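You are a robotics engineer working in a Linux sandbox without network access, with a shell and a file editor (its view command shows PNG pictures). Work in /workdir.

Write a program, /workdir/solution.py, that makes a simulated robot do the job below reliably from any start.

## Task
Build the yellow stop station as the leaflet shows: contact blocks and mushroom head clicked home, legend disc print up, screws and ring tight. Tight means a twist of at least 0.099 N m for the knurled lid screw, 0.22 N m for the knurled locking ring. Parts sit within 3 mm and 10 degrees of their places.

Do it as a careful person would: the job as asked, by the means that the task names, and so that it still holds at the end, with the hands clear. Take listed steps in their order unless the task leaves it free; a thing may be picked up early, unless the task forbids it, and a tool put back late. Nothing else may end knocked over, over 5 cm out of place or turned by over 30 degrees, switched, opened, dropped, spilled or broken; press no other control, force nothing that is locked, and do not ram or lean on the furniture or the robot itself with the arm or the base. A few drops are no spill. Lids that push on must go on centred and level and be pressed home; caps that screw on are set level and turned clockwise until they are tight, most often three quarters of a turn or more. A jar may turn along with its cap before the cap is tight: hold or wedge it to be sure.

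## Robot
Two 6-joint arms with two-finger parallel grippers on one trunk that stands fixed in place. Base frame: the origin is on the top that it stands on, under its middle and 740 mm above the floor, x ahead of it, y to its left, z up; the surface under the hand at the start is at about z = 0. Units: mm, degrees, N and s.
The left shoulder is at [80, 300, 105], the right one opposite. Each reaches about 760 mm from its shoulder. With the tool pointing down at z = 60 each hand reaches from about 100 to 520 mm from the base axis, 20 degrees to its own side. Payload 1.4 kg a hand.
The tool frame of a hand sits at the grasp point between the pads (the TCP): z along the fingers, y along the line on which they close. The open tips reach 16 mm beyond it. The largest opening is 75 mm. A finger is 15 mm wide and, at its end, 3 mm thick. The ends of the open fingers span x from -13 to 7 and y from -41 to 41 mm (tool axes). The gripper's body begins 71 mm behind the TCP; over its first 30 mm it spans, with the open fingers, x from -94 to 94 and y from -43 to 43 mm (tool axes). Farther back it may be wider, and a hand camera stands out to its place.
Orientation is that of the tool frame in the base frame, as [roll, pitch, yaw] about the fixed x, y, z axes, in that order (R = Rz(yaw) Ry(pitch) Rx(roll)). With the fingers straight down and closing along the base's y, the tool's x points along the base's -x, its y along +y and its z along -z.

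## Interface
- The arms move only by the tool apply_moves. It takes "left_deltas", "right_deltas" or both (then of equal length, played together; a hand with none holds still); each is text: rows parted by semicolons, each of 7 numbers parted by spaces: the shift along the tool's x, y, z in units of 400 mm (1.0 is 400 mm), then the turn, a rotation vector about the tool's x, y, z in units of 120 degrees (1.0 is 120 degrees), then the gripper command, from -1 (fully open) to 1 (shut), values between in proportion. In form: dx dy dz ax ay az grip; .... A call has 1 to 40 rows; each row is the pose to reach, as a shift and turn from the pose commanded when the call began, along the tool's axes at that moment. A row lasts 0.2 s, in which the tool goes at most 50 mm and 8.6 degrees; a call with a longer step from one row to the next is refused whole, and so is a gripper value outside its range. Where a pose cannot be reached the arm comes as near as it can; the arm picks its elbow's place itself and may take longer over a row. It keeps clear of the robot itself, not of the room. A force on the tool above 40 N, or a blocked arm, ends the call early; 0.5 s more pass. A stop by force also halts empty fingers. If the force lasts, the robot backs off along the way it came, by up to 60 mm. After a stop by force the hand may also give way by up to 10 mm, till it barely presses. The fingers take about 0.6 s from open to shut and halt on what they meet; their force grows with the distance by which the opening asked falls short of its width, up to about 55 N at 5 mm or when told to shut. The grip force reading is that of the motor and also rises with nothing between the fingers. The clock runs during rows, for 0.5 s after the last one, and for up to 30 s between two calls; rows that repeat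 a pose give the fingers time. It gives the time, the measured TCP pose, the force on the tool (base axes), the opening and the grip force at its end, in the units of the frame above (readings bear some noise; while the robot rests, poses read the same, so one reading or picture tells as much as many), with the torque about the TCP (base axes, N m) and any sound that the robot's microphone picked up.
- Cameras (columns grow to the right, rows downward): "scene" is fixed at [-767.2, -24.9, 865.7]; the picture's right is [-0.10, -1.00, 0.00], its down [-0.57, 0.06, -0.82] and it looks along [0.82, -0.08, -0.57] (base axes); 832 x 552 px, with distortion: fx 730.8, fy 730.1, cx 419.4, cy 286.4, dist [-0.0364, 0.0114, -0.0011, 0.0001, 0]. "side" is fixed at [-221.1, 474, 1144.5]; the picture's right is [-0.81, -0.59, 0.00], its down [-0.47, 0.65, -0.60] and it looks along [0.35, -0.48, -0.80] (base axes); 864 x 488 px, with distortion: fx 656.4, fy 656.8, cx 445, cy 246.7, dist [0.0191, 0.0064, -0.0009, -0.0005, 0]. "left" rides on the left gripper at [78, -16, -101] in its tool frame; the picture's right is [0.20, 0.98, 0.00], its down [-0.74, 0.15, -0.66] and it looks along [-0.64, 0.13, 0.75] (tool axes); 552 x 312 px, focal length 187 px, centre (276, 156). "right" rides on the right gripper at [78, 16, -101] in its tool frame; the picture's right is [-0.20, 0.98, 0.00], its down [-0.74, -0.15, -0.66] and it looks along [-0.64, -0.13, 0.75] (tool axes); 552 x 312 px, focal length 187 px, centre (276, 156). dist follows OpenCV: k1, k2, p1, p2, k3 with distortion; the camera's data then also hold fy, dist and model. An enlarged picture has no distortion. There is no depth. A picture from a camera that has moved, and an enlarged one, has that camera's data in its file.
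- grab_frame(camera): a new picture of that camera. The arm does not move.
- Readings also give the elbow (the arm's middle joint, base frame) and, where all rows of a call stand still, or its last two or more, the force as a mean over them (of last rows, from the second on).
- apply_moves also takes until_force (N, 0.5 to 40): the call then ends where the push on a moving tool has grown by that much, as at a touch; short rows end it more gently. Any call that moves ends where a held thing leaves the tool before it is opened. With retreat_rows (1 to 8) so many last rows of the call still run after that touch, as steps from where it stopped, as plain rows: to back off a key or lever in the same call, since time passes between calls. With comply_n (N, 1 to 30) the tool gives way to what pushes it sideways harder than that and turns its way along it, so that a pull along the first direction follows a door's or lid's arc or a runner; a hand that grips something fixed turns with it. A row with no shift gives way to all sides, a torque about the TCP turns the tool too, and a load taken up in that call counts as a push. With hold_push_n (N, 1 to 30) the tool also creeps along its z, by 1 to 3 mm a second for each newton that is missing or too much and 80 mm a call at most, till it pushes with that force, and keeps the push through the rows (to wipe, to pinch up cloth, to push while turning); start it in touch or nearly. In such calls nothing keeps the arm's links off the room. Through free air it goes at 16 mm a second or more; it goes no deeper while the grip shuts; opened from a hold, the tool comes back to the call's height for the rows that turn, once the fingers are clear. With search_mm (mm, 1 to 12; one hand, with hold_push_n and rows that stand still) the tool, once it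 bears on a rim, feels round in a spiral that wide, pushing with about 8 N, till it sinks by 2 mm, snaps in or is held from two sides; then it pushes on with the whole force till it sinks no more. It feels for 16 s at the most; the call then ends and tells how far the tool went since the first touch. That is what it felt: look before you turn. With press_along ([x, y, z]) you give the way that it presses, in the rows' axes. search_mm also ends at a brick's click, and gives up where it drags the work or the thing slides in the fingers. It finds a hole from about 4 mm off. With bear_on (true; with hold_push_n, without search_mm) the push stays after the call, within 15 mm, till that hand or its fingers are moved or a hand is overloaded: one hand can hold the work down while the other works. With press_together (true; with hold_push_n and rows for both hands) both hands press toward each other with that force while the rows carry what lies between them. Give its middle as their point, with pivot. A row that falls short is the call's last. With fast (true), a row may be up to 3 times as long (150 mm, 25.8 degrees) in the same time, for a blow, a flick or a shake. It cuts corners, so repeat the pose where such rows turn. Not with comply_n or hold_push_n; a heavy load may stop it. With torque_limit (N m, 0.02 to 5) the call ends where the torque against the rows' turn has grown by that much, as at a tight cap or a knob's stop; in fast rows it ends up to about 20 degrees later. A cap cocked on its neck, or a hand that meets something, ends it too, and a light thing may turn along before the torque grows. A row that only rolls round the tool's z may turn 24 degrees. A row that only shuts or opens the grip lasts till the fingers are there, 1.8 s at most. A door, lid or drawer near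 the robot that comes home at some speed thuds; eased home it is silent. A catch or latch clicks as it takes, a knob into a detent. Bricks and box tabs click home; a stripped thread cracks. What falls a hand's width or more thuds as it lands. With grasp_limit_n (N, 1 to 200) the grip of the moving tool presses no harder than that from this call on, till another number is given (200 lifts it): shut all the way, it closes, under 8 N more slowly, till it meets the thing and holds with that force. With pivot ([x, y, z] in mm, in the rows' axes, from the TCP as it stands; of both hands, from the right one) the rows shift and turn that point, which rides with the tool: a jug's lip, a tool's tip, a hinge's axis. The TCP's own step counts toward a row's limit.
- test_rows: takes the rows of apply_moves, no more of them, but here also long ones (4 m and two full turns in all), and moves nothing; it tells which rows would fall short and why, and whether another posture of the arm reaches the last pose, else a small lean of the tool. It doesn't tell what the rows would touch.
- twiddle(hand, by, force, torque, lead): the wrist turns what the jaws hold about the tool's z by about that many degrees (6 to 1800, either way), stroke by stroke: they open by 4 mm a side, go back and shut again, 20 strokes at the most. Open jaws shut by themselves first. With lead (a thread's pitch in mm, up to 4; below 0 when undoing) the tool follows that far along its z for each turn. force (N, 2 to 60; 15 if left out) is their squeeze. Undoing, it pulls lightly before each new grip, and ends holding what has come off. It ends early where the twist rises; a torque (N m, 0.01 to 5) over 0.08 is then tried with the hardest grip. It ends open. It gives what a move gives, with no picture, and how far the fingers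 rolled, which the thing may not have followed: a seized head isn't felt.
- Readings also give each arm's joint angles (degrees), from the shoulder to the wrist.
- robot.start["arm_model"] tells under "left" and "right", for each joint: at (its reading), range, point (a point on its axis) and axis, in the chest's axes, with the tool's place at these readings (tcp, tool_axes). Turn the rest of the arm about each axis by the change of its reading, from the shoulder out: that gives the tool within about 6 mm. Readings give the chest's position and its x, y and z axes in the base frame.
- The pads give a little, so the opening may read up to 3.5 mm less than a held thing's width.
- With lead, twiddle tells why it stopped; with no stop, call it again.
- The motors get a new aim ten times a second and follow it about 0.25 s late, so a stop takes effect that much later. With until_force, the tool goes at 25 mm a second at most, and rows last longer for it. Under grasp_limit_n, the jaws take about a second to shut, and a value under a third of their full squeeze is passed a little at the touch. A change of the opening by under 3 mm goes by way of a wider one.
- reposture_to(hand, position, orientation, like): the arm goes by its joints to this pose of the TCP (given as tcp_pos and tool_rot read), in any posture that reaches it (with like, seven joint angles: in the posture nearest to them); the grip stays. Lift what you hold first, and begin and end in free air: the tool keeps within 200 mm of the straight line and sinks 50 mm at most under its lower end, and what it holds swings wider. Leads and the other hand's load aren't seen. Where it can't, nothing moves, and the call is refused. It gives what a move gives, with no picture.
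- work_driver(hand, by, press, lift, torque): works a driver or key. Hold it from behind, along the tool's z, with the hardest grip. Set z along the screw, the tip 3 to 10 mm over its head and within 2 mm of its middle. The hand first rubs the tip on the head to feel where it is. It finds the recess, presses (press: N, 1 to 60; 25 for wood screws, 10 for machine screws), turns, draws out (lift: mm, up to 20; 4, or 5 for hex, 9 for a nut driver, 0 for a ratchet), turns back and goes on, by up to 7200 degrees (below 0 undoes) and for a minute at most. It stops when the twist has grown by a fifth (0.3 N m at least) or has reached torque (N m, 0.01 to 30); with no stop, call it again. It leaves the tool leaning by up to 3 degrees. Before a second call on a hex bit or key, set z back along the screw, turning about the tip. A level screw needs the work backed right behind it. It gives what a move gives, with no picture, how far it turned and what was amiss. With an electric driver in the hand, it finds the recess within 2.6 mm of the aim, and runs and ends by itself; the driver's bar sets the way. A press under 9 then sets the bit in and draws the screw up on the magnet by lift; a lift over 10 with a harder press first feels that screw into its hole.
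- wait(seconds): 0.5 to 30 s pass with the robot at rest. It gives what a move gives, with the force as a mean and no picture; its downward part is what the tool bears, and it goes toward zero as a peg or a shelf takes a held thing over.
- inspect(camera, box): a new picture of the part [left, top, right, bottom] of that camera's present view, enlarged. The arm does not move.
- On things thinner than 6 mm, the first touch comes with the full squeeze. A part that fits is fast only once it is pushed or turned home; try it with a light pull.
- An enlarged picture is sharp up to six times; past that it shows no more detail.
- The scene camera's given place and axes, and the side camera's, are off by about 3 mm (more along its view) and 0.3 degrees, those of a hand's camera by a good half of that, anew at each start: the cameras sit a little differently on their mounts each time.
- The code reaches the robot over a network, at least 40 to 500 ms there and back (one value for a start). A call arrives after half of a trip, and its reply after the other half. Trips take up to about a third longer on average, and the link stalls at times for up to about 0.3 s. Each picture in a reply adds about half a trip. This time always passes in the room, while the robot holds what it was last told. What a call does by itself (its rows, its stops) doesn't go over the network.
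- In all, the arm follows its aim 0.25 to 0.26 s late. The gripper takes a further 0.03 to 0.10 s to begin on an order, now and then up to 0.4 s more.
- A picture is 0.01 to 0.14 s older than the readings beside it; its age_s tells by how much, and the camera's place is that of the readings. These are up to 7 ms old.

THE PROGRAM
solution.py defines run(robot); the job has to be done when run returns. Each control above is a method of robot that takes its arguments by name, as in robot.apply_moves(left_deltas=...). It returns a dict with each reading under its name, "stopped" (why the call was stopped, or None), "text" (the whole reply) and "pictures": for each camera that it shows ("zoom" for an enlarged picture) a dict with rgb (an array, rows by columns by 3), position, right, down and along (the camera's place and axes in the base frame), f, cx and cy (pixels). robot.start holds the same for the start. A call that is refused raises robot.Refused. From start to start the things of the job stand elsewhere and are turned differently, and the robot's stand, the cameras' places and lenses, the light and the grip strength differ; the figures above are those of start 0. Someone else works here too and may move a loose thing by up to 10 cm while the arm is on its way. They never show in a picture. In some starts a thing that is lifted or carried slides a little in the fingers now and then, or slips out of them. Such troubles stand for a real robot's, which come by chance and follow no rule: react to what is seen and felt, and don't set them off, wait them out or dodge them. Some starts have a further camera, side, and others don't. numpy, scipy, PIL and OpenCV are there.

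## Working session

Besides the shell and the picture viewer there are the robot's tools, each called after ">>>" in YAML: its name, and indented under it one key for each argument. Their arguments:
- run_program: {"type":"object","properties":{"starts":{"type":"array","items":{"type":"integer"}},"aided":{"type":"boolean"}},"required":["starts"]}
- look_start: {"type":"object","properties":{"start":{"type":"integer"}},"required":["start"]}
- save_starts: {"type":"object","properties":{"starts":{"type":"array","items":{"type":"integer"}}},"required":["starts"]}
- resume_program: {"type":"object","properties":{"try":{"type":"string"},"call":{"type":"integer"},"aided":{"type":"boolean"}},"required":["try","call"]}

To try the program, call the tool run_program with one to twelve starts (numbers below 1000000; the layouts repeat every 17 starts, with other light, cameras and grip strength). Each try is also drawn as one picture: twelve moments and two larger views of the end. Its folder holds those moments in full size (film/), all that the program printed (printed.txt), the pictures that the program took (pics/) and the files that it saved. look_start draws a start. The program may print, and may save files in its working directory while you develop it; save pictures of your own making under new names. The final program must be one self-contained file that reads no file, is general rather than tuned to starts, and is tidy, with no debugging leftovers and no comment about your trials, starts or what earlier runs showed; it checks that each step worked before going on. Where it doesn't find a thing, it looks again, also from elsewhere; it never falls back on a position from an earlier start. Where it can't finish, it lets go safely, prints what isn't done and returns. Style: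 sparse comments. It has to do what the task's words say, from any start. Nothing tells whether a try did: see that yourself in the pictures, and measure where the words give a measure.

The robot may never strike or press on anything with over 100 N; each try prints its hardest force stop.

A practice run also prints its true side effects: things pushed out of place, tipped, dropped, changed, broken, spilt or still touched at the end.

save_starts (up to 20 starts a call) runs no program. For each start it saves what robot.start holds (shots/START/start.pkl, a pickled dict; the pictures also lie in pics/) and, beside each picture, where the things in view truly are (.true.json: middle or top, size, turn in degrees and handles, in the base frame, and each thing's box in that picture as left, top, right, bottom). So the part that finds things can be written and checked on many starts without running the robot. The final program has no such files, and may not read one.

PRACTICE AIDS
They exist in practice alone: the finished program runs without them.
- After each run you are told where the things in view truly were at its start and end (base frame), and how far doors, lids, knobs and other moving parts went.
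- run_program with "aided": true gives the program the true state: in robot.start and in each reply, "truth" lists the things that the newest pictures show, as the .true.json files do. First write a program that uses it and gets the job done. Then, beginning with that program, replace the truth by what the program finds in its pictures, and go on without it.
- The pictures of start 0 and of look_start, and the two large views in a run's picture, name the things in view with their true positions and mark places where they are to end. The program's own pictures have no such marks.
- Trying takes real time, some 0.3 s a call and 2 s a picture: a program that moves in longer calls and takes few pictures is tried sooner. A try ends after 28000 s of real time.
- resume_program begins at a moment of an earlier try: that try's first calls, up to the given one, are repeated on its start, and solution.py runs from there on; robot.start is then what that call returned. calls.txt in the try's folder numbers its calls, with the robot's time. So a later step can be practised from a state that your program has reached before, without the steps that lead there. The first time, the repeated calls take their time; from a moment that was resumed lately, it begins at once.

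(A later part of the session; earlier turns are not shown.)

```bash
cd /workdir && cat src/d_world.py src/e_arm.py src/f_kinds.py
```

```text
# ---------------------------------------------------------------------------------------------- the estimate


class Trouble(Exception):
    """A step did not go as planned and may be tried again."""


class Belief:
    """One Gaussian over all unknown offsets and twists."""

    def __init__(self):
        self.mean, self.covariance = np.zeros(0), np.zeros((0, 0))

    def add(self, sigmas):
        index = len(self.mean) + np.arange(len(sigmas))
        self.mean, self.covariance = np.pad(self.mean, (0, len(sigmas))), np.pad(self.covariance, (0, len(sigmas)))
        self.covariance[index, index] = np.square(sigmas)
        return index

    def fade(self, index, keep, covariance):
        self.mean[index] *= keep
        self.covariance[index] *= keep
        self.covariance[:, index] *= keep
        self.covariance[np.ix_(index, index)] += (1 - keep**2) * covariance

    def matrix(self, terms):
        J = np.zeros((6, len(self.mean)))
        for index, block in terms:
            J[:, index] += block
        return J

    def predict(self, terms):
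        J = self.matrix(terms)
        return J @ self.covariance @ J.T + 1e-4 * np.eye(6)

    def update(self, terms, fit):
        before = self.predict(terms)
        gain = self.covariance @ self.matrix(terms).T @ inv(before)
        self.mean += gain @ untwist(inv(fit.guess) @ fit.pose)
        self.covariance -= gain @ (before - fit.covariance) @ gain.T
        self.covariance = (self.covariance + self.covariance.T) / 2


class Thing:
    def __init__(self, belief, kind):
        self.belief, self.kind, self.model, self.bodies = belief, kind, kind.model, kind.bodies
        self.index, self.anchor, self.hand, self.last = belief.add(np.zeros(6)), None, None, None
        self.free = np.outer(*[[1, 1, 1, 1, 1, not kind.round]] * 2)

    def put(self, pose, covariance, hand=None):
        self.anchor, self.hand = pose, hand
        self.belief.fade(self.index, 0, covariance * self.free)

    def loosen(self, covariance):
        self.belief.covariance[np.ix_(self.index, self.index)] += covariance * self.free

    def lose(self):
        self.last, self.anchor, self.hand = self.pose, None, None

    @property
    def lost(self):
        return self.anchor is None

    @property
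    def leeway(self):
        """How it may have shifted unseen."""
        return self.free * (np.diag([9.0, 9, 9, 64, 64, 64]) if self.hand else spread(self.pose, 4, 0.1, 0.1, 6))

    @property
    def local(self):
        """The pose in the hand that holds it, else in the base frame."""
        self.anchor = self.anchor @ twist(self.belief.mean[self.index])
        self.belief.mean[self.index] = 0
        return self.anchor

    @property
    def pose(self):
        return self.hand.pose @ self.local if self.hand else self.local

    @property
    def middle(self):
        return move(self.pose, [self.model.middle])[0]


class Camera:
    """A fixed camera. Its true pose is the given one times a small unknown twist."""

    def __init__(self, world, name, sigmas=(3, 3, 8, 0.3, 0.3, 0.3)):
        self.world, self.belief, self.name = world, world.belief, name
        picture = world.robot.start["pictures"][name]
        self.given, self.whole, self.mount = picture_pose(picture), View(picture), self.belief.add(sigmas)
        self.tone = None

    @property
    def eye(self):
        return self.given @ twist(self.belief.mean[self.mount])

    def terms(self, pose, hand=None):
        """How the unknowns act on where a thing at this pose appears."""
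        return [(self.mount, -adjoint(inv(pose) @ self.eye))]

    def shoot(self, low=0, high=1e4):
        """A picture enlarged on a box of pixels."""
        size = self.whole.size
        span = size * np.clip(((high - low) / size).max(), 1 / 6, 1)
        corner = np.clip((low + high - span) / 2, 0, size - span)
        reply = self.world.robot.inspect(camera=self.name, box=[int(round(v)) for v in (*corner, *(corner + span))])
        self.given = picture_pose(reply["pictures"]["zoom"])
        return View(reply["pictures"]["zoom"])

    def shoot_at(self, points, border):
        X = move(inv(self.eye), points)
        pixels, border = self.whole.project(X), border * self.whole.focal / max(X[:, 2].mean(), 50) + 4
        return self.shoot(np.maximum(pixels.min(0) - border, 0), np.minimum(pixels.max(0) + border, self.whole.size))

    def doubt(self, thing):
        """By how many mm a thing may appear beside where it is expected."""
        spread = self.belief.predict(self.terms(thing.pose, thing.hand) + [(thing.index, np.eye(6))])[:3, :3]
        ray = inv(thing.pose)[:3] @ self.eye[:, 3]
        return np.sqrt(np.trace(spread) - ray @ spread @ ray / (ray @ ray))

    def around(self, *things):
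        """Models and poses in the view of all but these things."""
        others = [(t.model, t.pose) for t in self.world.known() if t not in things]
        others += [(finger_model(arm.gap), arm.pose) for arm in self.world.arms]
        return [(model, inv(self.eye) @ pose) for model, pose in others]

    def measure(self, view, thing, start=None):
        """Fits the thing in the view, allowing that it has shifted, and updates the belief if it is there."""
        terms = self.terms(thing.pose, thing.hand) + [(thing.index, np.eye(6))]
        guess, doubt, others = inv(self.eye) @ thing.pose, self.belief.predict(terms), self.around(thing)
        start = None if start is None else inv(self.eye) @ start
        fit, shifted = Fit(view, thing.model, guess, doubt, others, start=start), np.zeros((6, 6))
        if fit.support < 0.8 or fit.surprise > 4:
            loose = Fit(view, thing.model, guess, doubt + thing.leeway, others, start=start)
            if loose.support > fit.support + (0.1 if fit.surprise < 4 else -0.02):
                fit, shifted = loose, thing.leeway
        good = fit.support > thing.kind.least and fit.surprise < 6
        debug_fit(self, view, thing, fit, good, shifted.any())  #dbg
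        if good:
            thing.loosen(shifted)
            self.belief.update(terms, fit)
        return good

    def view_of(self, *things, border=8.0):
        return self.shoot_at(np.concatenate([move(t.pose, t.model.points[t.model.sharp]) for t in things]), border)

    def best_of(self, view, thing, poses, covariance):
        """Of the fits from several poses the best one, as its support and its pose."""
        others = self.around(thing)
        fits = [Fit(view, thing.model, seen, covariance, others, seen) for seen in inv(self.eye) @ np.array(poses)]
        log("    best_of", thing.kind.name, np.array([fit.support for fit in fits]))  #dbg
        fit = max(fits, key=lambda fit: fit.support)
        debug_fit(self, view, thing, fit, True)  #dbg
        return fit.support, self.eye @ fit.pose
# ---------------------------------------------------------------------------------------------- the arms

SLACK = np.array([0.33, 0.5, 0.62, 0.47, 0.48, 0.42])  # how far friction lets each joint lag its command
STIFFNESS = np.radians([80, 80, 80, 10, 10, 10])  # N m a degree
ROCK = SLACK * [1, 1, -1, 1, 1, 1]
DRIFT = np.diag(np.square([0.5, 0.5, 0.5, 0.15, 0.15, 0.15]))  # what the arm's model leaves unexplained
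PLAY = np.square([[0.12]])


def eased(length):
    """Shares of a way, one a row, that start and end gently and never step more than 1 / length."""
    rows = int(np.ceil(length + 1.5 * np.sqrt(min(length, 4)) + 0.2))
    speed = np.minimum(np.minimum(np.arange(1, rows + 1), np.arange(rows, 0, -1)), 3.0)
    return np.cumsum(speed) / speed.sum()


class Arm(Camera):
    """An arm with its hand camera. Poses are true ones; joint angles are those that the motors read."""

    def __init__(self, world, side):
        super().__init__(world, side, (1.7, 1.7, 5, 0.2, 0.2, 0.2))
        self.offsets, self.stand = self.belief.add([1.5, 1.2, 1.5, 2.5, 2.5, 3.5]), self.belief.add([10, 8, 7])
        self.sag, self.play, self.drift = self.belief.add([0.2]), self.belief.add([0.12]), self.belief.add(np.zeros(6))
        self.belief.fade(self.drift, 0, DRIFT)
        self.joints, self.grip, self.load, self.chances = None, -1.0, None, 0
        self.met = self.clicked = False
        self.read(world.robot.start)
        self.command = forward(side, self.joints)
        self.bracket = inv(self.command) @ self.given

    def read(self, reply):
        self.reply = reply
        axes = Rotation.from_euler("xyz", reply[self.name + "_tool_rot"], degrees=True).as_matrix()
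        joints = inverse(self.name, frame(axes, reply[self.name + "_tcp_pos"]))
        if self.joints is not None:
            self.belief.fade(self.drift, np.exp(-abs(joints - self.joints).sum() / 60 - 0.02), DRIFT)
            self.belief.fade(self.play, 0.3, PLAY)
        self.joints, self.gap = joints, reply[self.name + "_finger_gap"]

    def errors(self, q):
        x = self.belief.mean
        return x[self.offsets] + x[self.play] * np.eye(6)[0] + x[self.sag] * self.lever(q)

    @staticmethod
    def lever(q):
        return np.sin(np.radians(q[..., 1:2])) * 2 * np.eye(6)[1]

    def pose_at(self, q):
        x = self.belief.mean
        return shift(*x[self.stand]) @ forward(self.name, q + self.errors(q)) @ twist(x[self.drift])

    def joints_for(self, pose):
        x = self.belief.mean
        q = inverse(self.name, shift(*-x[self.stand]) @ pose @ inv(twist(x[self.drift])))
        return q - self.errors(q)

    @property
    def pose(self):
        return self.pose_at(self.joints)

    @property
    def eye(self):
        return self.pose @ self.bracket @ twist(self.belief.mean[self.mount])

    def terms(self, pose, hand=None):
        if hand is self:
            return super().terms(pose)
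        J = -jacobian(self.name, self.joints + self.errors(self.joints),
                      shift(*-self.belief.mean[self.stand]) @ pose)
        return super().terms(pose) + [
            (self.offsets, J), (self.play, J[:, :1]), (self.sag, J @ self.lever(self.joints)[:, None]),
            (self.stand, -np.eye(6, 3) @ pose[:3, :3].T), (self.drift, -adjoint(inv(pose) @ self.pose))]

    def shoot(self, low=0, high=1e4):
        view = super().shoot(low, high)
        self.joints = inverse(self.name, self.given @ inv(self.bracket))
        return view

    def find_fingers(self):
        """Measures how the camera sits on the hand."""
        model, terms = finger_model(self.gap), self.terms(self.pose, self)
        view = self.shoot_at(move(self.pose, [(6, s * self.gap / 2, z) for s in (1, -1) for z in (12, -25)]), 12)
        fit = Fit(view, model, inv(self.eye) @ self.pose, self.belief.predict(terms))
        debug_fit(self, view, None, fit, fit.support > 0.7)  #dbg
        if fit.support > 0.7:
            self.belief.update(terms, fit)
        return fit.support > 0.7

    def send(self, path, **options):
        """Commands joint angles, one set a row. Tells whether all rows were played."""
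        if np.isnan(path).any():
            raise Trouble("a pose is out of reach")
        robot, gap = self.world.robot, untwist(inv(self.command) @ forward(self.name, path[0]))
        lead_in = int(max(norm(gap[:3]) / 40, norm(gap[3:]) / 7.5) / (3 if options.get("fast") else 1))
        path = np.r_[np.linspace(self.commanded, path[0], lead_in + 2)[1:-1], path]
        for k in range(0, len(path), 40):
            poses = forward(self.name, path[k:k + 40])
            rows = [np.r_[untwist(inv(self.command) @ M) / np.repeat([400, 120], 3), self.grip] for M in poses]
            text = ";".join(" ".join(f"{v:.6f}" for v in row) for row in rows)
            try:
                self.read(robot.apply_moves(**{self.name + "_deltas": text}, **options))
            except robot.Refused as refusal:
                raise Trouble(f"a move was refused: {refusal}") from refusal
            text = self.reply["text"]
            self.clicked |= "snap" in text or "click" in text
            played = not self.reply["stopped"] and "out of reach" not in text
            self.command = poses[-1] if played else forward(self.name, self.joints)
            debug_send(self, played)  #dbg
            if self.load and (self.gap < 1 or "left the tool" in text):
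                thing, self.load = self.load, None
                thing.lose()
                raise Trouble(f"the {thing.kind.name} slipped out of the fingers")
            if not played:
                return False
        return True

    @property
    def commanded(self):
        return inverse(self.name, self.command)

    def rows_along(self, path, speed=1.0):
        """Rows along densely spaced joint angles, each joint commanded ahead by its friction."""
        poses = forward(self.name, path)
        steps = np.maximum(norm(np.diff(poses[:, :3, 3], axis=0), axis=1) / 38,
                           norm(np.diff(poses[:, :3, :3], axis=0), axis=(1, 2)) / 0.15)
        way = np.r_[0, np.cumsum(np.maximum(steps, abs(np.diff(path, axis=0)).max(1) / 9) / speed + 1e-9)]
        rows = np.stack([np.interp(eased(way[-1]) * way[-1], way, angles) for angles in path.T], 1)
        return rows + SLACK * np.tanh(np.diff(rows, axis=0, prepend=path[:1]) / 0.05)

    def learn(self, goal):
        """Puts half of what a free move has missed down to sag, which later commands then make up for."""
        self.command = forward(self.name, self.commanded + 0.5 * np.clip(self.joints - goal, -2 * SLACK, 2 * SLACK))

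    def line(self, start, end):
        path = self.joints_for(np.array([blend(start, end, share) for share in np.linspace(0, 1, 12)]))
        if np.isnan(path).any():
            raise Trouble("a pose is out of reach")
        return np.clip(path, LOWEST + 0.8, HIGHEST - 0.8)

    def glide(self, *poses, speed=0.4):
        """Moves the tool along straight lines through the poses."""
        lines = [self.line(a, b) for a, b in zip((self.pose,) + poses, poses)]
        if self.send(np.concatenate([self.rows_along(line, speed) for line in lines])):
            self.learn(lines[-1][-1])

    def settle(self, pose, rows=12):
        """Rocks the joints about a nearby pose, less and less, so that friction leaves them in its middle."""
        goal = np.clip(self.joints_for(pose), LOWEST + 1, HIGHEST - 1)
        swing = np.linspace(1.7, 0.7, rows) * (-1)**np.arange(rows)
        if self.send(goal + np.r_[swing, 0][:, None] * ROCK):
            self.learn(goal)

    def travel(self, goal, gap=None):
        """Goes round whatever is in the way to a pose or to joint angles, with the fingers at a gap."""
        goal = self.joints_for(goal) if np.ndim(goal) == 2 else goal
        if np.isnan(goal).any():
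            raise Trouble("a pose is out of reach")
        load = move(self.load.local, self.load.kind.balls) if self.load else ()
        path = Space(self.world, self).route(np.clip(goal, LOWEST + 1, HIGHEST - 1), self.gap, load)
        if not self.send(self.rows_along(path, 0.7 if self.load else 1.0)):
            raise Trouble("the arm was stopped on its way")
        self.learn(path[-1])
        if gap is not None and not self.load:
            self.open(gap)

    def sink(self, pose, speed=12.0):
        """Moves slowly to a pose with rocking joints, so that what the hand holds can find its own way."""
        path, rows = self.line(self.pose, pose), 4 + int(norm((pose - self.pose)[:3, 3]) / (0.2 * speed))
        shares = np.minimum(np.arange(1, rows + 1) / (rows - 3), 1)
        path = np.stack([np.interp(shares, np.linspace(0, 1, len(path)), angles) for angles in path.T], 1)
        path += 0.5 * SLACK * np.tanh((path[-1] - path[0]) / 0.3)
        return self.send(np.r_[path + 0.9 * (-1)**np.arange(rows)[:, None] * ROCK, path[-1:]])

    def lead(self, point, force):
        """How far the commands have to run ahead of the joints to press straight down on a point."""
        J = jacobian(self.name, self.joints + self.errors(self.joints), shift(*point - self.belief.mean[self.stand]))
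        return -force / 1000 * np.degrees(J[2]) / STIFFNESS

    def press(self, point, force):
        """Presses on a point that the tool already bears on, then lets up."""
        start, lead = self.commanded, self.lead(point, force)
        lead += SLACK * np.tanh(lead)
        shares = np.r_[np.linspace(0.12, 1, 8), 1, 1][:, None]
        self.send(np.clip(start + shares * (self.joints + lead - start), LOWEST, HIGHEST))
        log("  press", force, "F", self.reply.get(self.name + "_mean force"), "z %.1f" % self.pose[2, 3], sounds(self.reply))  #dbg
        self.send(np.linspace(self.commanded, self.joints + 0.15 * lead, 4)[1:])

    def open(self, gap):
        grip = float(np.clip(1 - gap / 37.5, -1, 1))
        if grip != self.grip:
            self.grip = grip
            self.send([self.commanded])

    def shut(self, force=200):
        self.grip = 1.0
        self.send([self.commanded], grasp_limit_n=force)
# ---------------------------------------------------------------------------------------------- kinds of things

TIP = 14.1  # how far the fingertips reach beyond the tool point
Body = collections.namedtuple("Body", "pose half corner ball")
Grasp = collections.namedtuple("Grasp", "pose width cost skew")  # skew: how far the closing jaws can turn the part
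Sign = collections.namedtuple("Sign", "colour material height radius")  # the patch that gives a thing away
LEAFLET_BOARD = shift(y=-96) @ turn("x", -30)
ROUGH = 4.0  # the cost of a grasp that only serves to fetch or turn a part


def slab(x0, x1, y0, y1, z0, z1, corner=0.0, at=np.eye(4)):
    low, high = np.array([x0, y0, z0]), np.array([x1, y1, z1])
    return Body(at @ shift(*(low + high) / 2), (high - low) / 2, corner, 0)


def post(radius, z0, z1, at=np.eye(4)):
    return slab(-radius, radius, -radius, radius, z0, z1, radius, at)


def carried(bodies, pose):
    return [body._replace(pose=pose @ body.pose) for body in bodies]


def pinch(height, azimuth, lean):
    """A tool pose with the pads over the origin and their lowest corner at a height."""
    drop = 3 * np.cos(np.radians(lean)) + 6 * abs(np.sin(np.radians(lean)))
    return shift(z=height + drop) @ turn("z", azimuth) @ turn("y", 180 - lean) @ shift(z=3 - TIP)


def pinches(width, height, azimuths=(0,), rest=np.eye(4), cost=0.0, skew=0):
    return [Grasp(inv(rest) @ pinch(height, azimuth, lean), width, cost, skew)
            for azimuth in azimuths for lean in (-35, -25, -12, 0, 12, 22, 32, 40, 46, 50)]


class Kind:
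    """fold: in how many turns about z it looks the same. rests: the ways in which it can lie on the table.
    least: the share of its outline that a picture has to show."""

    def __init__(self, name, solids, bodies, sign=None, fold=1, grasps=(), rests=(np.eye(4),), least=0.58):
        self.name, self.model, self.bodies, self.grasps, self.rests = name, Model(solids), bodies, grasps, rests
        self.sign, self.least = sign, least
        self.turns, self.round = turn("z", np.arange(fold) * 360 / fold), fold > 2
        balls = []
        for pose, half, corner, _ in bodies if grasps else []:
            grid = np.array(list(itertools.product(*(np.linspace(-h, h, 2 + int(h / 8)) for h in half))))
            grid[:, :2] *= np.minimum(1, (corner or 1e3) / (norm(grid[:, :2], axis=1, keepdims=True) + 1e-9))
            balls += list(move(pose, grid))
        self.balls = np.array(balls)


def block_kind(colour):
    flat = shift(-20, 0, 5.8) @ turn("y", 90)
    grasps = pinches(33.6, 28) + pinches(33.6, 31, cost=0.4) + pinches(11.6, 24, (90,), cost=ROUGH, skew=15)
    grasps += pinches(33.6, 2, (0, 180), flat, ROUGH)
    return Kind(colour + " block", block_solids(colour), [slab(-6, 6, -17, 17, 0, 40), slab(-3, 3, -4, 4, 40, 43.5)],
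                Sign(colour, colour, 22, 14), 2, grasps, (np.eye(4), flat))


def grommet_kind():
    flat = shift(-9.6, 0, 7.55) @ turn("y", 90)
    grasps = pinches(21, 10, skew=15) + pinches(15, 4, (90,), cost=ROUGH, skew=15)
    grasps += pinches(21, 2, (0, 180), flat, ROUGH, 15)
    return Kind("grommet", grommet_solids(), [slab(-7.5, 7.5, -10.5, 10.5, 0, 19)], Sign("drab", "rubber", 10, 9), 2,
                grasps, (np.eye(4), flat))


def screw_kind():
    flat = shift(-6.8, 0, 7.7) @ turn("y", 90)
    grasps = pinches(15.4, 2, (0, 180), flat, skew=60) + pinches(3.4, 2, (0, 180), shift(33) @ flat, ROUGH + 2, 60)
    return Kind("screw", screw_solids(), [post(7.7, 0, 13.7), post(1.7, -33.6, 0)], Sign("yellow", "brass", 8, 8), 24,
                grasps, (flat,))


def base_kind():
    half = [slab(-37, 37, 33.2, 36, 10, 42), slab(34.2, 37, -36, 36, 10, 42)]
    half += [post(5.3, 10, 47.5, shift(28, y)) for y in (27, -27)]
    return Kind("base", base_solids(), [slab(-70, 70, -60, 60, 0, 10)] + half + carried(half, turn("z", 180)),
                Sign("dark", "black", 30, 36), 2, least=0.5)


def leaflet_kind():
    bodies = [slab(-213, 213, -3, back, -100, up, at=LEAFLET_BOARD) for back, up in ((8, 306), (85, 250), (170, 175))]
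    return Kind("leaflet", [box(-210, 210, 0, 3, 0, 303, "white").moved(LEAFLET_BOARD)], bodies)


RED_BLOCK, GREEN_BLOCK, GROMMET, SCREW = block_kind("red"), block_kind("green"), grommet_kind(), screw_kind()
BASE, LEAFLET = base_kind(), leaflet_kind()
LID = Kind("lid", lid_solids(), [slab(-37, 37, -36, 36, 0, 34), post(10.3, 34, 48.3), post(5, 48.3, 59.5)],
           Sign("yellow", "yellow", 25, 36), 2, pinches(20.6, 36.5, range(0, 180, 15)))
DISC = Kind("legend disc", disc_solids(), [post(28.3, 0, 2)], Sign("yellow", "lemon", 31, 25), 24, pinches(56.6, -3.5),
            (shift(z=30),))
RING = Kind("ring", ring_solids(), [post(15.7, 0, 10)], Sign("grey", "steel", 10, 15), 24, pinches(31.3, 2.5), least=0.45)
HEAD = Kind("mushroom head", head_solids(), [post(11.2, 0, 10.2), post(19.1, 10.2, 21.5)], Sign("red", "red", 17, 17), 24,
            pinches(38.2, 8))
HOLDER = Kind("holder", holder_solids(), [slab(-80, 80, -20, 20, 0, 18), post(16, 18, 35, shift(45))])
```

```bash
cd /workdir && cat src/g_planning.py src/h_search.py
```

```text
# ---------------------------------------------------------------------------------------------- planning

# Balls that cover an arm: the link that carries each, its place there and its radius.
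ARM_BALLS = np.array([
    (0, 0, 0, -60, 42), (1, 0, 0, 0, 50), (1, 0, 0, 90, 40), (1, 0, 0, 180, 40), (2, 0, 0, 0, 52), (2, 45, 0, 55, 50),
    (2, 120, 0, 60, 36), (2, 180, 0, 60, 36), (3, 0, 0, 0, 44), (4, 0, 0, 0, 42), (4, 0, 0, 55, 42),
    (6, -44, 0, -120, 41), (6, 84, 16, -107, 22), (6, 25, 8, -107, 14), (6, 55, 12, -107, 14)]
    + [(6, x, y, -80, 23) for x in (-76, -44, -12) for y in (-30, 0, 30)])
FINGER_BALLS = np.array([(x, r + inner, z, r) for z, front, back, count, inner, r in (
    (12.6, 4.7, -4.7, 3, 0, 1.5), (6, 4.3, -9.5, 3, 0, 2), (-2, 3.6, -15.5, 3, 0, 2.6), (-12, 2.8, -23.5, 4, 0.5, 3.6),
    (-25, 0, -35, 3, 0.5, 6.5), (-42, -3, -50, 3, 0.5, 11), (-58, -7, -65, 3, 0.5, 14))
    for x in np.linspace(front, back, count)])
MAST = [post(60, 0, 50), post(48, 50, 110), post(32, 0, 520, shift(z=90) @ turn("y", -21))]
HOME, TUCKED = np.array([0.0, -15, 100, 68, 90, 0]), np.array([0.0, -27, 119, 66, 90, 0])
FAR = 20.0


def arm_balls(arm, q, gap, load=()):
    """Centres and radii of the balls that cover an arm in some postures, and the points that it carries."""
    frames = shift(*arm.belief.mean[arm.stand]) @ links(arm.name, q + arm.errors(q))
    places = np.c_[ARM_BALLS[:, 1:4] * [1, 1 if arm.name == "right" else -1, 1], np.ones(len(ARM_BALLS))]
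    centres = [np.einsum("nsij,sj->nsi", frames[:, ARM_BALLS[:, 0], :3], places)]
    finger = FINGER_BALLS[:, :3] + np.reshape(gap, (-1, 1, 1)) * [0, 0.5, 0]
    centres += [move(frames[:, 6], points) for points in (finger, finger * [1, -1, 1], np.reshape(load, (-1, 3)))]
    return np.concatenate(centres, 1), np.r_[ARM_BALLS[:, 4], np.tile(FINGER_BALLS[:, 3], 2), np.ones(len(load))]


class Space:
    """The room that one arm has to move in."""

    def __init__(self, world, arm, without=()):
        self.arm, other = arm, world.other(arm)
        centres, radii = arm_balls(other, other.joints[None], other.gap)
        bodies = MAST + [Body(shift(*c), np.zeros(3), 0, r + 10) for c, r in zip(centres[0], radii) if r > 4]
        for thing in world.known():
            if thing.hand is not arm and thing not in without:
                bodies += carried(thing.bodies, thing.pose)
        poses, self.half, self.corner, self.ball = (np.array(column) for column in zip(*bodies))
        self.centres, self.axes = poses[:, :3, 3], poses[:, :3, :3]

    def distance(self, centres, radii):
        """From each ball to the nearest body, up to FAR."""
        bound = norm(self.half, axis=1) + self.ball + FAR
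        squares = (centres**2).sum(1)[:, None] - 2 * centres @ self.centres.T + (self.centres**2).sum(1)
        i, j = np.nonzero(squares < (bound + radii[:, None])**2)
        d = abs(np.einsum("ni,nij->nj", centres[i] - self.centres[j], self.axes[j])) - self.half[j]
        flat = d[:, :2] + self.corner[j, None]
        d = np.c_[norm(np.maximum(flat, 0), axis=1) + np.minimum(flat.max(1), 0) - self.corner[j], d[:, 2]]
        gaps = np.full(len(centres), FAR)
        np.minimum.at(gaps, i, norm(np.maximum(d, 0), axis=1) + np.minimum(d.max(1), 0) - self.ball[j] - radii[i])
        return gaps

    def clearance(self, q, gap, load=()):
        gap, gaps = np.broadcast_to(gap, len(q)), [np.zeros(0)]
        for k in range(0, len(q), 100):
            centres, radii = arm_balls(self.arm, q[k:k + 100], gap[k:k + 100], load)
            own = norm(centres[:, 11:, None] - centres[:, None, :4], axis=3) - radii[11:, None] - radii[:4]
            centres, radii = centres[:, 2:], radii[2:]
            room = self.distance(centres.reshape(-1, 3), np.tile(radii, len(centres))).reshape(len(centres), -1)
            gaps.append(np.minimum(np.minimum(room, centres[..., 2] - radii).min(1), own.min((1, 2))))
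        return np.concatenate(gaps)

    def strain(self, ways, gap):
        """How awkward each way is; a way is a few tool poses, the first one at the work. inf if it can't be gone."""
        q = self.arm.joints_for(ways)
        margin = np.minimum(q - np.maximum(LOWEST, [-180, -180, 20, -180, 0, -180]), HIGHEST - q).min((0, 2))
        cost, k = np.full(len(margin), np.inf), np.flatnonzero(margin > 2)
        gap, clear = np.broadcast_to(gap, len(margin)), np.full(len(margin), FAR)
        for step in q:
            clear[k] = np.minimum(clear[k], self.clearance(step[k], gap[k]))
            k = k[clear[k] > 0.7]
        cost[k] = 4 * np.exp(-margin[k] / 5) + 3 * np.exp(-clear[k] / 1.5) + ((q[0, k, 4:] - [90, 0])**2) @ [2e-4, 3e-5]
        return cost

    def route(self, goal, gap, load=()):
        """Densely spaced joint angles from where the arm is to the goal."""
        start, rng = self.arm.joints, np.random.default_rng(0)
        ends = self.clearance(np.array([start, goal]), gap, load)
        lifts = [[q + share * (HOME - q) * [0, 1, 1, 1, 1, 0] for share in (0, 0.15, 0.3, 0.6, 1)] for q in (start, goal)]
        detours = [(a, b) for a in lifts[0] for b in lifts[1]]
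        detours.sort(key=lambda via: abs(np.diff([start, *via, goal], axis=0))[:, :4].sum())
        for _ in range(150):
            scatter = rng.normal(size=(2, 6)) * [15, 15, 15, 20, 15, 25] * rng.random()
            detours.append(np.clip([lift[rng.integers(5)] for lift in lifts] + scatter, LOWEST + 20, HIGHEST - 3))
        best, best_path = -np.inf, None
        for via in detours:
            corners = np.array([start, *via, goal])
            path = np.concatenate([np.linspace(a, b, 1 + int(abs((b - a) * [1, 1, 1, 1, 0.6, 0.3]).max() / 1.2), False)
                                   for a, b in zip(corners, corners[1:])] + [[goal]])
            tips = forward(self.arm.name, path)[:, :3, 3]
            wanted = np.minimum(ends[:, None] - 1 + 0.12 * norm(tips - tips[[0, -1], None], axis=2), 14).min(0)
            spare = (self.clearance(path, gap, load) - wanted).min()
            if spare > best:
                best, best_path = spare, path
            if spare >= 0:
                break
        if best < -4 or ends[1] < -2:
            raise Trouble("there is no free way for the arm")
        return best_path


def approach(poses, rise=12.0, back=30.0):
    return np.stack([poses, shift(z=rise / 2) @ poses, shift(z=rise) @ poses, shift(z=rise) @ poses @ shift(z=-back)])


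def leaning(poses):
    return np.degrees(np.arctan2(-poses[..., 2, 0], -poses[..., 2, 2]))


def skewed(tools, degrees, up):
    """Tool poses turned about the vertical through the pads, and raised."""
    pads = (tools @ shift(z=TIP - 3))[..., :3, 3].T
    return shift(z=up) @ shift(*pads) @ turn("z", degrees) @ shift(*-pads) @ tools


def opening(grasp, skew=0):
    return min(grasp.width + 10 + abs(skew) / 4, 75)


# Heights above a place: where the fingers let go, where the part can first touch, and where it is well clear.
Place = collections.namedtuple("Place", "pose release entry clear lean force")
MAKESHIFTS = [(skew, up) for skew in range(-60, 61, 5) for up in (0, 1.5, 3)]


def grasp_costs(space, kind, grasps, poses, place=None, makeshift=None):
    """For each pose of a part, each grasp and each of the part's like turns, the cost of holding it so."""
    skew, up = makeshift or (0, 0)
    tools = poses[:, None, None] @ kind.turns @ np.array([g.pose for g in grasps])[:, None]
    cost = 12 * abs(tools[..., 2, 1]) + [[g.cost / 2 + abs(skew) / 6 + up if g.skew >= abs(skew) else np.inf]
                                         for g in grasps]
    gaps = np.zeros(cost.shape) + [[g.width + 5 if place else opening(g, skew)] for g in grasps]
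    usable = (abs(tools[..., 2, 1]) < (0.55 if makeshift else 0.1)) & (tools[..., 2, 2] < -0.5) & (cost < np.inf)
    if place:
        usable &= [[g.cost < ROUGH] for g in grasps]
        cost += np.square((leaning(tools) - place.lean) / 20)
        ways = approach(shift(z=place.release) @ tools[usable], place.clear - place.release, 0)
    else:
        cost += np.square((leaning(tools) - 10) / 50)
        ways = approach(skewed(tools[usable], skew, up))
    cost[usable] += space.strain(ways, gaps[usable])
    return np.where(usable, cost, np.inf)


def fitting_costs(space, kind, grasps, places, makeshift=None):
    """For each place, grasp and like turn, the cost of putting a part in."""
    station = space.arm.world.station.pose
    costs = [grasp_costs(space, kind, grasps, (station @ place.pose)[None], place, makeshift)[0] for place in places]
    return np.array(costs) + norm(station[:3, 3] - SHOULDER[space.arm.name]) / 100


def free_spots(world, thing, count=6):
    """Places on the table, well apart, where a part can be set down."""
    hull = ConvexHull(world.ground).equations
    grid = np.stack(np.meshgrid(np.arange(60, 520, 12.0), np.arange(-500, 500, 12.0), [14.0]), -1).reshape(-1, 3)
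    grid = grid[(grid[:, :2] @ hull[:, :2].T + hull[:, 2]).max(1) < -15]
    size = norm(move(thing.kind.rests[0], thing.kind.balls)[:, :2], axis=1).max()
    space = Space(world, world.arms[0], [thing])
    room = space.distance(grid, np.full(len(grid), size + 15)) + 15
    reach = np.array([norm((grid - SHOULDER[arm.name])[:, :2], axis=1) for arm in world.arms])
    merit = np.where(room > 6, room - abs(reach - 270).min(0) / 8, -np.inf)
    spots = []
    for bonus in [-reach.max(0) / 3] + [0] * (count - 1):
        if merit.max() > -np.inf:
            spots.append(grid[(merit + bonus).argmax(), :2])
            merit[norm(grid[:, :2] - spots[-1], axis=1) < 90] = -np.inf
    return spots


def stopovers(world, thing, spaces, ends):
    """Poses on the table, the costs of each arm's grasps there, and the cost of the rest of the way from there."""
    kind = thing.kind
    poses = np.array([shift(*spot) @ turn("z", yaw) @ rest for spot in free_spots(world, thing) for rest in kind.rests
                      for yaw in np.arange(0, 360 / len(kind.turns) if rest[2, 2] > 0.9 else 360, 22.5)])
    if not len(poses):
        raise Trouble("there is no room on the table")
    holds = np.stack([grasp_costs(space, kind, kind.grasps, poses).min(2) for space in spaces], 1)
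    hops = (holds[:, None] + holds).min((2, 3)) + norm(poses[:, None, :2, 3] - poses[:, :2, 3], axis=2) / 300
    rest = (holds + ends).min((1, 2))
    for _ in range(2):
        rest = np.minimum(rest, (hops + rest + 5).min(1))
    return poses, holds, rest + 5 + norm(poses[:, :2, 3] - thing.pose[:2, 3], axis=1) / 300


def choose_grasp(world, thing, places):
    """How the cheapest way to one of the places begins: arm, grasp, makeshift, and whether it leads straight there."""
    kind, spaces = thing.kind, [Space(world, arm, [thing]) for arm in world.arms]
    ends = np.array([fitting_costs(space, kind, kind.grasps, places).min((0, 2)) for space in spaces])
    for variants in ([None], [None] + MAKESHIFTS):
        picks = np.array([[grasp_costs(space, kind, kind.grasps, thing.pose[None], None, variant)[0]
                           + 2 * (not space.arm.met) + 4 * bool(variant) for space in spaces] for variant in variants])
        if picks.min() < 9:
            break
    total = (picks[0].min(2) + ends)[None]
    if not total.min() < ends.min() + 7:
        _, holds, rest = stopovers(world, thing, spaces, ends)
        total = np.r_[total, [picks.min((0, 3)) + (holds + rest[:, None, None]).min(0)]]
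    if total.min() == np.inf:
        raise Trouble(f"no grasp brings the {kind.name} to its place")
    detour, side, index = np.unravel_index(total.argmin(), total.shape)
    picks = picks[:None if detour else 1, side, index]
    variant, like = np.unravel_index(picks.argmin(), picks.shape)
    grasp = kind.grasps[index]._replace(pose=kind.turns[like] @ kind.grasps[index].pose)
    log("  plan", kind.name, thing.pose[:3, 3], world.arms[side].name, "total %.1f" % total.min(), "via table" if detour else "direct", "lean %.0f" % leaning(thing.pose @ grasp.pose), "w", grasp.width, grasp.cost, variants[variant], "tilt %.2f" % (thing.pose @ grasp.pose)[2, 1])  #dbg
    return world.arms[side], grasp, variants[variant] or (0, 0), not detour


def choose_target(world, arm, places):
    """Where a part is to go as it is held: a place and a like turn, or else no place and a pose on the table."""
    thing, kind, space = arm.load, arm.load.kind, Space(world, arm)
    held = [Grasp(inv(thing.local), arm.gap, 0, 0)]
    if arm.chances > 0:
        costs = fitting_costs(space, kind, held, places, (0, 0))[:, 0]
        index, like = np.unravel_index(costs.argmin(), costs.shape)
        log("  target", index, "%.1f" % costs.min())  #dbg
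        if costs.min() < np.inf:
            return places[index], kind.turns[like]
    spaces = [Space(world, either, [thing]) for either in world.arms]
    ends = np.array([fitting_costs(either, kind, kind.grasps, places).min((0, 2)) for either in spaces])
    poses, _, rest = stopovers(world, thing, spaces, ends)
    costs = grasp_costs(space, kind, held, shift(z=1) @ poses, None, (0, 0))[:, 0] + np.minimum(rest, 99)[:, None]
    index, like = np.unravel_index(costs.argmin(), costs.shape)
    log("  target table", poses[index][:3, 3], "%.1f" % costs.min(), "rest %.1f" % rest[index])  #dbg
    if costs.min() == np.inf:
        raise Trouble(f"the {kind.name} can't be set down as it is held")
    return None, poses[index] @ kind.turns[like]
# ---------------------------------------------------------------------------------------------- finding things

LEAFLET_PRINT = [(153, 0, 235), (-48, 0, 143), (-149, 0, 138), (56, 0, 111), (-100, 0, 61), (102, 0, 48)]  # yellow
CELL = 3.0
CELLS = np.stack(np.meshgrid(np.arange(-120, 780, CELL), np.arange(-750, 750, CELL)), -1)


def table_tone(view, eye):
    """The features of the table, which is the bluest large surface."""
    f = view.sample_at(move(inv(eye), np.insert(CELLS[50:-50:3, 40:-60:3], 2, 0, -1)), view.features, np.nan)
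    f = f[~np.isnan(f[..., 0])]
    f = f[f[:, 0] > np.percentile(f[:, 0], 30)]
    warmth = f[:, 1] + f[:, 2]
    return np.median(f[warmth < np.percentile(warmth, 15) + 0.1], 0)


def colour_classes(view, tone):
    light, a, b = np.moveaxis(view.features - tone, -1, 0)
    plain, grey = (abs(a - 0.1) < 0.35) & (abs(b - 0.15) < 0.45), 1.9 * a + 2.7 * b
    light = light - np.percentile(np.r_[light[plain & (grey < 0.3) & (light > -0.7)], 0], 60)
    grey, dim = np.clip(grey / 0.5 - 0.3, 0, 1), np.clip(-light / 0.5 - 0.3, 0, 1)
    maps = dict(red=(a > 0.7) & (a > 0.95 * b), yellow=(b > 0.65) & (a < 0.95 * b) & (a > -0.3), green=a < -0.45,
                dark=plain * np.clip(-light / 0.4 - 1.4, 0, 1), drab=plain * np.maximum(dim, 0.7 * grey),
                grey=plain * grey * (light > -0.6), table=plain * (grey < 0.7) * (dim < 0.7))
    return {name: image.astype(np.float32) for name, image in maps.items()}


def overview(camera):
    view = camera.shoot()
    camera.tone = table_tone(view, camera.eye)
    return view, colour_classes(view, camera.tone)


def leaflet_pose(cameras):
    """Searches the pose in which the leaflet's print and its lower edge match what the cameras show."""
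    spots = move(LEAFLET_BOARD, LEAFLET_PRINT)
    sheet = move(LEAFLET_BOARD, [(x, 0, z) for x in (-200, -20, 200) for z in (12, 90, 190)])
    front = np.array([(x, -112, 0) for x in (-205, -100, 0, 100, 205)])
    sights = [(*overview(camera), inv(camera.eye)) for camera in cameras]

    def match(x, y, yaw, blur):
        poses, scores = shift(x, y) @ turn("z", yaw), []
        for view, maps, seen in sights:
            maps = cv2.GaussianBlur(np.dstack([maps["yellow"], maps["table"]]), (0, 0), blur)
            on, beside, ahead = (view.sample_at(move(seen @ poses, p), maps, 0) for p in (spots, sheet, front))
            scores.append(np.sqrt(on[..., 0]).mean(1) - beside.sum(2).mean(1) / 2 + ahead[..., 1].mean(1) / 3)
        return np.array(scores)

    guesses = np.array([(r * np.cos(a), r * np.sin(a), np.degrees(a) - 90 + turned) for r in range(360, 800, 20)
                        for a in np.arange(-0.9, 0.9, 20 / r) for turned in range(-70, 71, 7)])
    for step, blur in ((8, 7), (3, 4), (1, 2.5)):
        best = guesses[(np.maximum(match(*guesses.T, blur), 0)**2).sum(0).argmax()]
        guesses = best + np.array(list(itertools.product(range(-3, 4), repeat=3))) * [step, step, step / 3]
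    log("  leaflet", best, match(*best[:, None], 2.5).ravel())  #dbg
    return shift(*best[:2]) @ turn("z", best[2]) if match(*best[:, None], 2.5).max() > 0.72 else None


def holder_pose(cameras, disc):
    """The pose of the holder under the disc in which its top covers least of what looks like table."""
    poses = shift(*disc.pose[:2, 3]) @ turn("z", np.arange(0, 360, 2)) @ shift(-45)
    top, score = [(x, y, 18) for x in range(-75, 10, 6) for y in (-16, -8, 0, 8, 16)], 0
    for camera in cameras:
        view, maps = overview(camera)
        score += view.sample_at(move(inv(camera.eye) @ poses, top), maps["drab"] - maps["table"], 0).mean(1)
    return poses[score.argmax()]


def worth_a_look(world, points):
    """Which points of the table the hands can reach and nothing fixed stands on."""
    x, y, _ = np.moveaxis(points, -1, 0)
    fine = (np.hypot(x - 60, abs(y) - 300) < 720) & (np.hypot(x, y) > 62) & (x > -60)
    fine &= (abs(x - 55) > 42) | (abs(abs(y) - 300) > 105)
    if not world.station.lost:
        fine &= norm(points - world.station.middle, axis=-1) < 560
    if not world.leaflet.lost:
        along, behind, _ = np.moveaxis(move(inv(world.leaflet.pose), points), -1, 0)
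        fine &= behind < np.where(abs(along) < 210, -85, 80)
    return fine


def hidden(camera, spot):
    """Whether the robot itself, or a thing that this camera has placed well, stands in the way to a spot."""
    world, eye = camera.world, camera.eye[:3, 3]
    balls = [(move(MAST[2].pose, np.outer(range(-300, 260, 30), [0, 0, 1])), np.full(19, 28))]
    for arm in world.arms:
        centres, radii = arm_balls(arm, arm.joints[None], arm.gap)
        balls.append((centres[0, :4], radii[:4]) if arm is camera else (centres[0], radii))
    centres, radii = (np.concatenate(column) for column in zip(*balls))
    share = np.clip((centres - eye) @ (spot - eye) / norm(spot - eye)**2, 0, 1)
    if (norm(eye + np.outer(share, spot - eye) - centres, axis=1) < 0.8 * radii).any():
        return True
    vague = [thing for thing in world.known() if thing.kind.sign and camera.doubt(thing) > 2.5]
    return any(model.cast(pose, [(spot - eye) @ camera.eye[:3, :3]])[1][0] >= 0 for model, pose in camera.around(*vague))


def likely_spots(camera, view, maps, kind):
    """Places on the table with a patch of the kind's colour and size, the likeliest first."""
    colour, _, height, radius = kind.sign
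    points = np.insert(CELLS, 2, height, -1)
    patch, table = (view.sample_at(move(inv(camera.eye), points), maps[name], 0) for name in (colour, "table"))
    inner, outer = (cv2.GaussianBlur(patch, (0, 0), k * radius / CELL) for k in (0.6, 1.5))
    score = (inner - outer) * np.clip(cv2.GaussianBlur(table, (0, 0), 2 * radius / CELL) * 4 - 0.8, 0, 1)
    size = int(2 * radius / CELL) | 1
    peaks = (score > (0.04 if kind is RING else 0.12)) & (score == cv2.dilate(score, np.ones((size, size))))
    spots = points[peaks][np.argsort(-score[peaks])]
    return (spot for spot in spots[worth_a_look(camera.world, spots)] if not hidden(camera, spot))


def silhouette(kind, pixels, size, band):
    """A template that weighs the patch of the kind's colour against a band round it."""
    image = np.zeros(size, np.uint8)
    for solid, corners in zip(kind.model.solids, np.split(pixels, kind.model.firsts)):
        if solid.weight > 0:
            hull = cv2.convexHull(np.int32(corners * 8))
            cv2.fillConvexPoly(image, hull, 1 + (solid.material == kind.sign.material), shift=3)
    patch = np.float32(image == 2)
    rim = cv2.dilate(patch, np.ones((2 * band + 1,) * 2)) * (image == 0)
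    return patch / (patch.sum() + 1) - rim / (rim.sum() + 1)


def identify(camera, view, maps, kind, spot, others):
    """The pose near a spot in which a kind of thing explains the view best, and a merit of 0 to 1."""
    (colour, _, _, radius), eye, seen, hunches = kind.sign, camera.eye, inv(camera.eye), []
    scale = view.focal / move(seen, [spot])[0, 2]
    shrink = min(1.0, (0.7 if radius > 20 else 1.4) / scale)
    reach, half = (int(scale * shrink * mm) for mm in (20 + 0.5 * radius, 1.5 * (kind.model.size + 5)))
    centre = view.project(move(seen, [spot]))[0]
    image = cv2.warpAffine(cv2.GaussianBlur(maps[colour], (0, 0), 0.4 / shrink),
                           np.c_[shrink * np.eye(2), half + reach - shrink * centre], (2 * (half + reach),) * 2)
    for number, rest in enumerate(kind.rests):
        found = []
        for yaw in np.arange(0, 360 / len(kind.turns) if rest[2, 2]**2 > 0.9 else 360, 15):
            pose = shift(*spot[:2]) @ turn("z", yaw) @ rest
            pixels = (view.project(move(seen @ pose, kind.model.points)) - centre) * shrink + half
            template = silhouette(kind, pixels, (2 * half, 2 * half), max(2, int(4 * scale * shrink)))
            _, score, _, corner = cv2.minMaxLoc(cv2.matchTemplate(image, template, cv2.TM_CCORR))
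            way = eye[:3, :3] @ view.rays([centre + (np.array(corner) - reach) / shrink])[0]
            place = eye[:3, 3] + way * (spot[2] - eye[2, 3]) / way[2]
            found.append((score, shift(*place - spot) @ pose, 0.06 * (number > 0)))
        scores = np.array([score for score, _, _ in found])
        hunches += [found[k] for k in np.flatnonzero((scores >= np.roll(scores, 1)) & (scores >= np.roll(scores, -1)))]
    best, best_pose = 0.0, None
    for score, pose, handicap in sorted(hunches, key=lambda hunch: hunch[2] - hunch[0])[:4]:
        if score > 0.2:
            doubt = spread(pose, 3, 0.3, 0.3, 8) + camera.belief.predict(camera.terms(pose))
            fit = Fit(view, kind.model, seen @ pose, doubt, others, start=seen @ pose)
            debug_hunch(view, kind, score, fit, eye)  #dbg
            merit = (2 * fit.support + min(score / (0.5 if colour in ("drab", "grey") else 0.8), 1)) / 3 - handicap
            if merit > best and fit.support > 0.55:
                best, best_pose = merit, eye @ fit.pose
    return best_pose, best


def levelled(kind, pose):
    """The nearest pose in which a kind of thing rests on the table."""
    rest = max(kind.rests, key=lambda rest: max(((pose @ kind.turns)[:, 2, :3]) @ rest[2, :3]))
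    pose = max(pose @ kind.turns, key=lambda M: M[2, :3] @ rest[2, :3]) @ inv(rest)
    return shift(*pose[:2, 3]) @ turn("z", np.degrees(np.arctan2(pose[1, 0], pose[0, 0]))) @ rest


def nearest_like(kind, pose, reference):
    return max(pose @ kind.turns, key=lambda M: np.trace(inv(M) @ reference))


def recognise(camera, kind, spot):
    """Takes a close picture of a spot. If a thing of that kind is there, it is measured and returned."""
    view = camera.shoot_at([spot], 25 + kind.model.size)
    things = [t for t in camera.world.things if t.kind is kind and not t.hand]
    near = [t for t in things if not t.lost and norm((t.middle - spot)[:2]) < 3 * camera.doubt(t) + 25]
    maps, others = colour_classes(view, camera.tone), camera.around(*near)
    pose, merit = identify(camera, view, maps, kind, spot, others)
    debug_recognise(camera, view, kind, spot, others, pose, merit)  #dbg
    rivals = [other for other in (HEAD, RED_BLOCK) if other is not kind and kind.sign.colour == "red"]
    if merit < 0.72 or any(identify(camera, view, maps, other, spot, others)[1] > merit for other in rivals):
        return None
    middle = move(pose, [kind.model.middle])[0]
    near = [t for t in near if norm((t.middle - middle)[:2]) < 3 * camera.doubt(t) + 20]
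    thing = min(near, key=lambda t: norm(t.middle - middle), default=next((t for t in things if t.lost), None))
    if thing is None:
        return None
    if not thing.lost:
        pose = nearest_like(kind, pose, thing.pose)
        if norm(untwist(inv(pose) @ thing.pose)[3:]) < 25 and camera.measure(view, thing, start=pose):
            return thing
        thing.lose()
    rest = levelled(kind, pose)
    rest = rest if thing.last is None else nearest_like(kind, rest, thing.last)
    thing.put(rest, spread(rest, 40, 0.2, 0.1, 20))
    if camera.measure(view, thing, start=nearest_like(kind, pose, rest)):
        return thing
    thing.anchor = None
    return None


def scan(camera):
    """Forgets the things that the camera shows to be gone, and looks for those that are missing."""
    world, (view, maps) = camera.world, overview(camera)
    for thing in world.known():
        if thing.kind.sign and thing.kind is not RING and not thing.hand:
            points = thing.middle + (3 * camera.doubt(thing) + 3) * (np.indices((5, 5, 5)).reshape(3, 1, -1).T / 2 - 1)
            if view.sample_at(move(inv(camera.eye), points), maps["table"], 0).min() > 0.9:
                log("  GONE", thing.kind.name, thing.middle, camera.name)  #dbg
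                thing.lose()
    for kind in dict.fromkeys(thing.kind for thing in world.things if thing.kind.sign):
        things, tries = [t for t in world.things if t.kind is kind and not t.hand], 3
        spots = None
        while tries and any(t.lost or camera.doubt(t) > 2.5 for t in things):
            spots = spots or likely_spots(camera, view, maps, kind)
            spot = next(spots, None)
            if spot is None:
                break
            tries -= recognise(camera, kind, spot) is None
```

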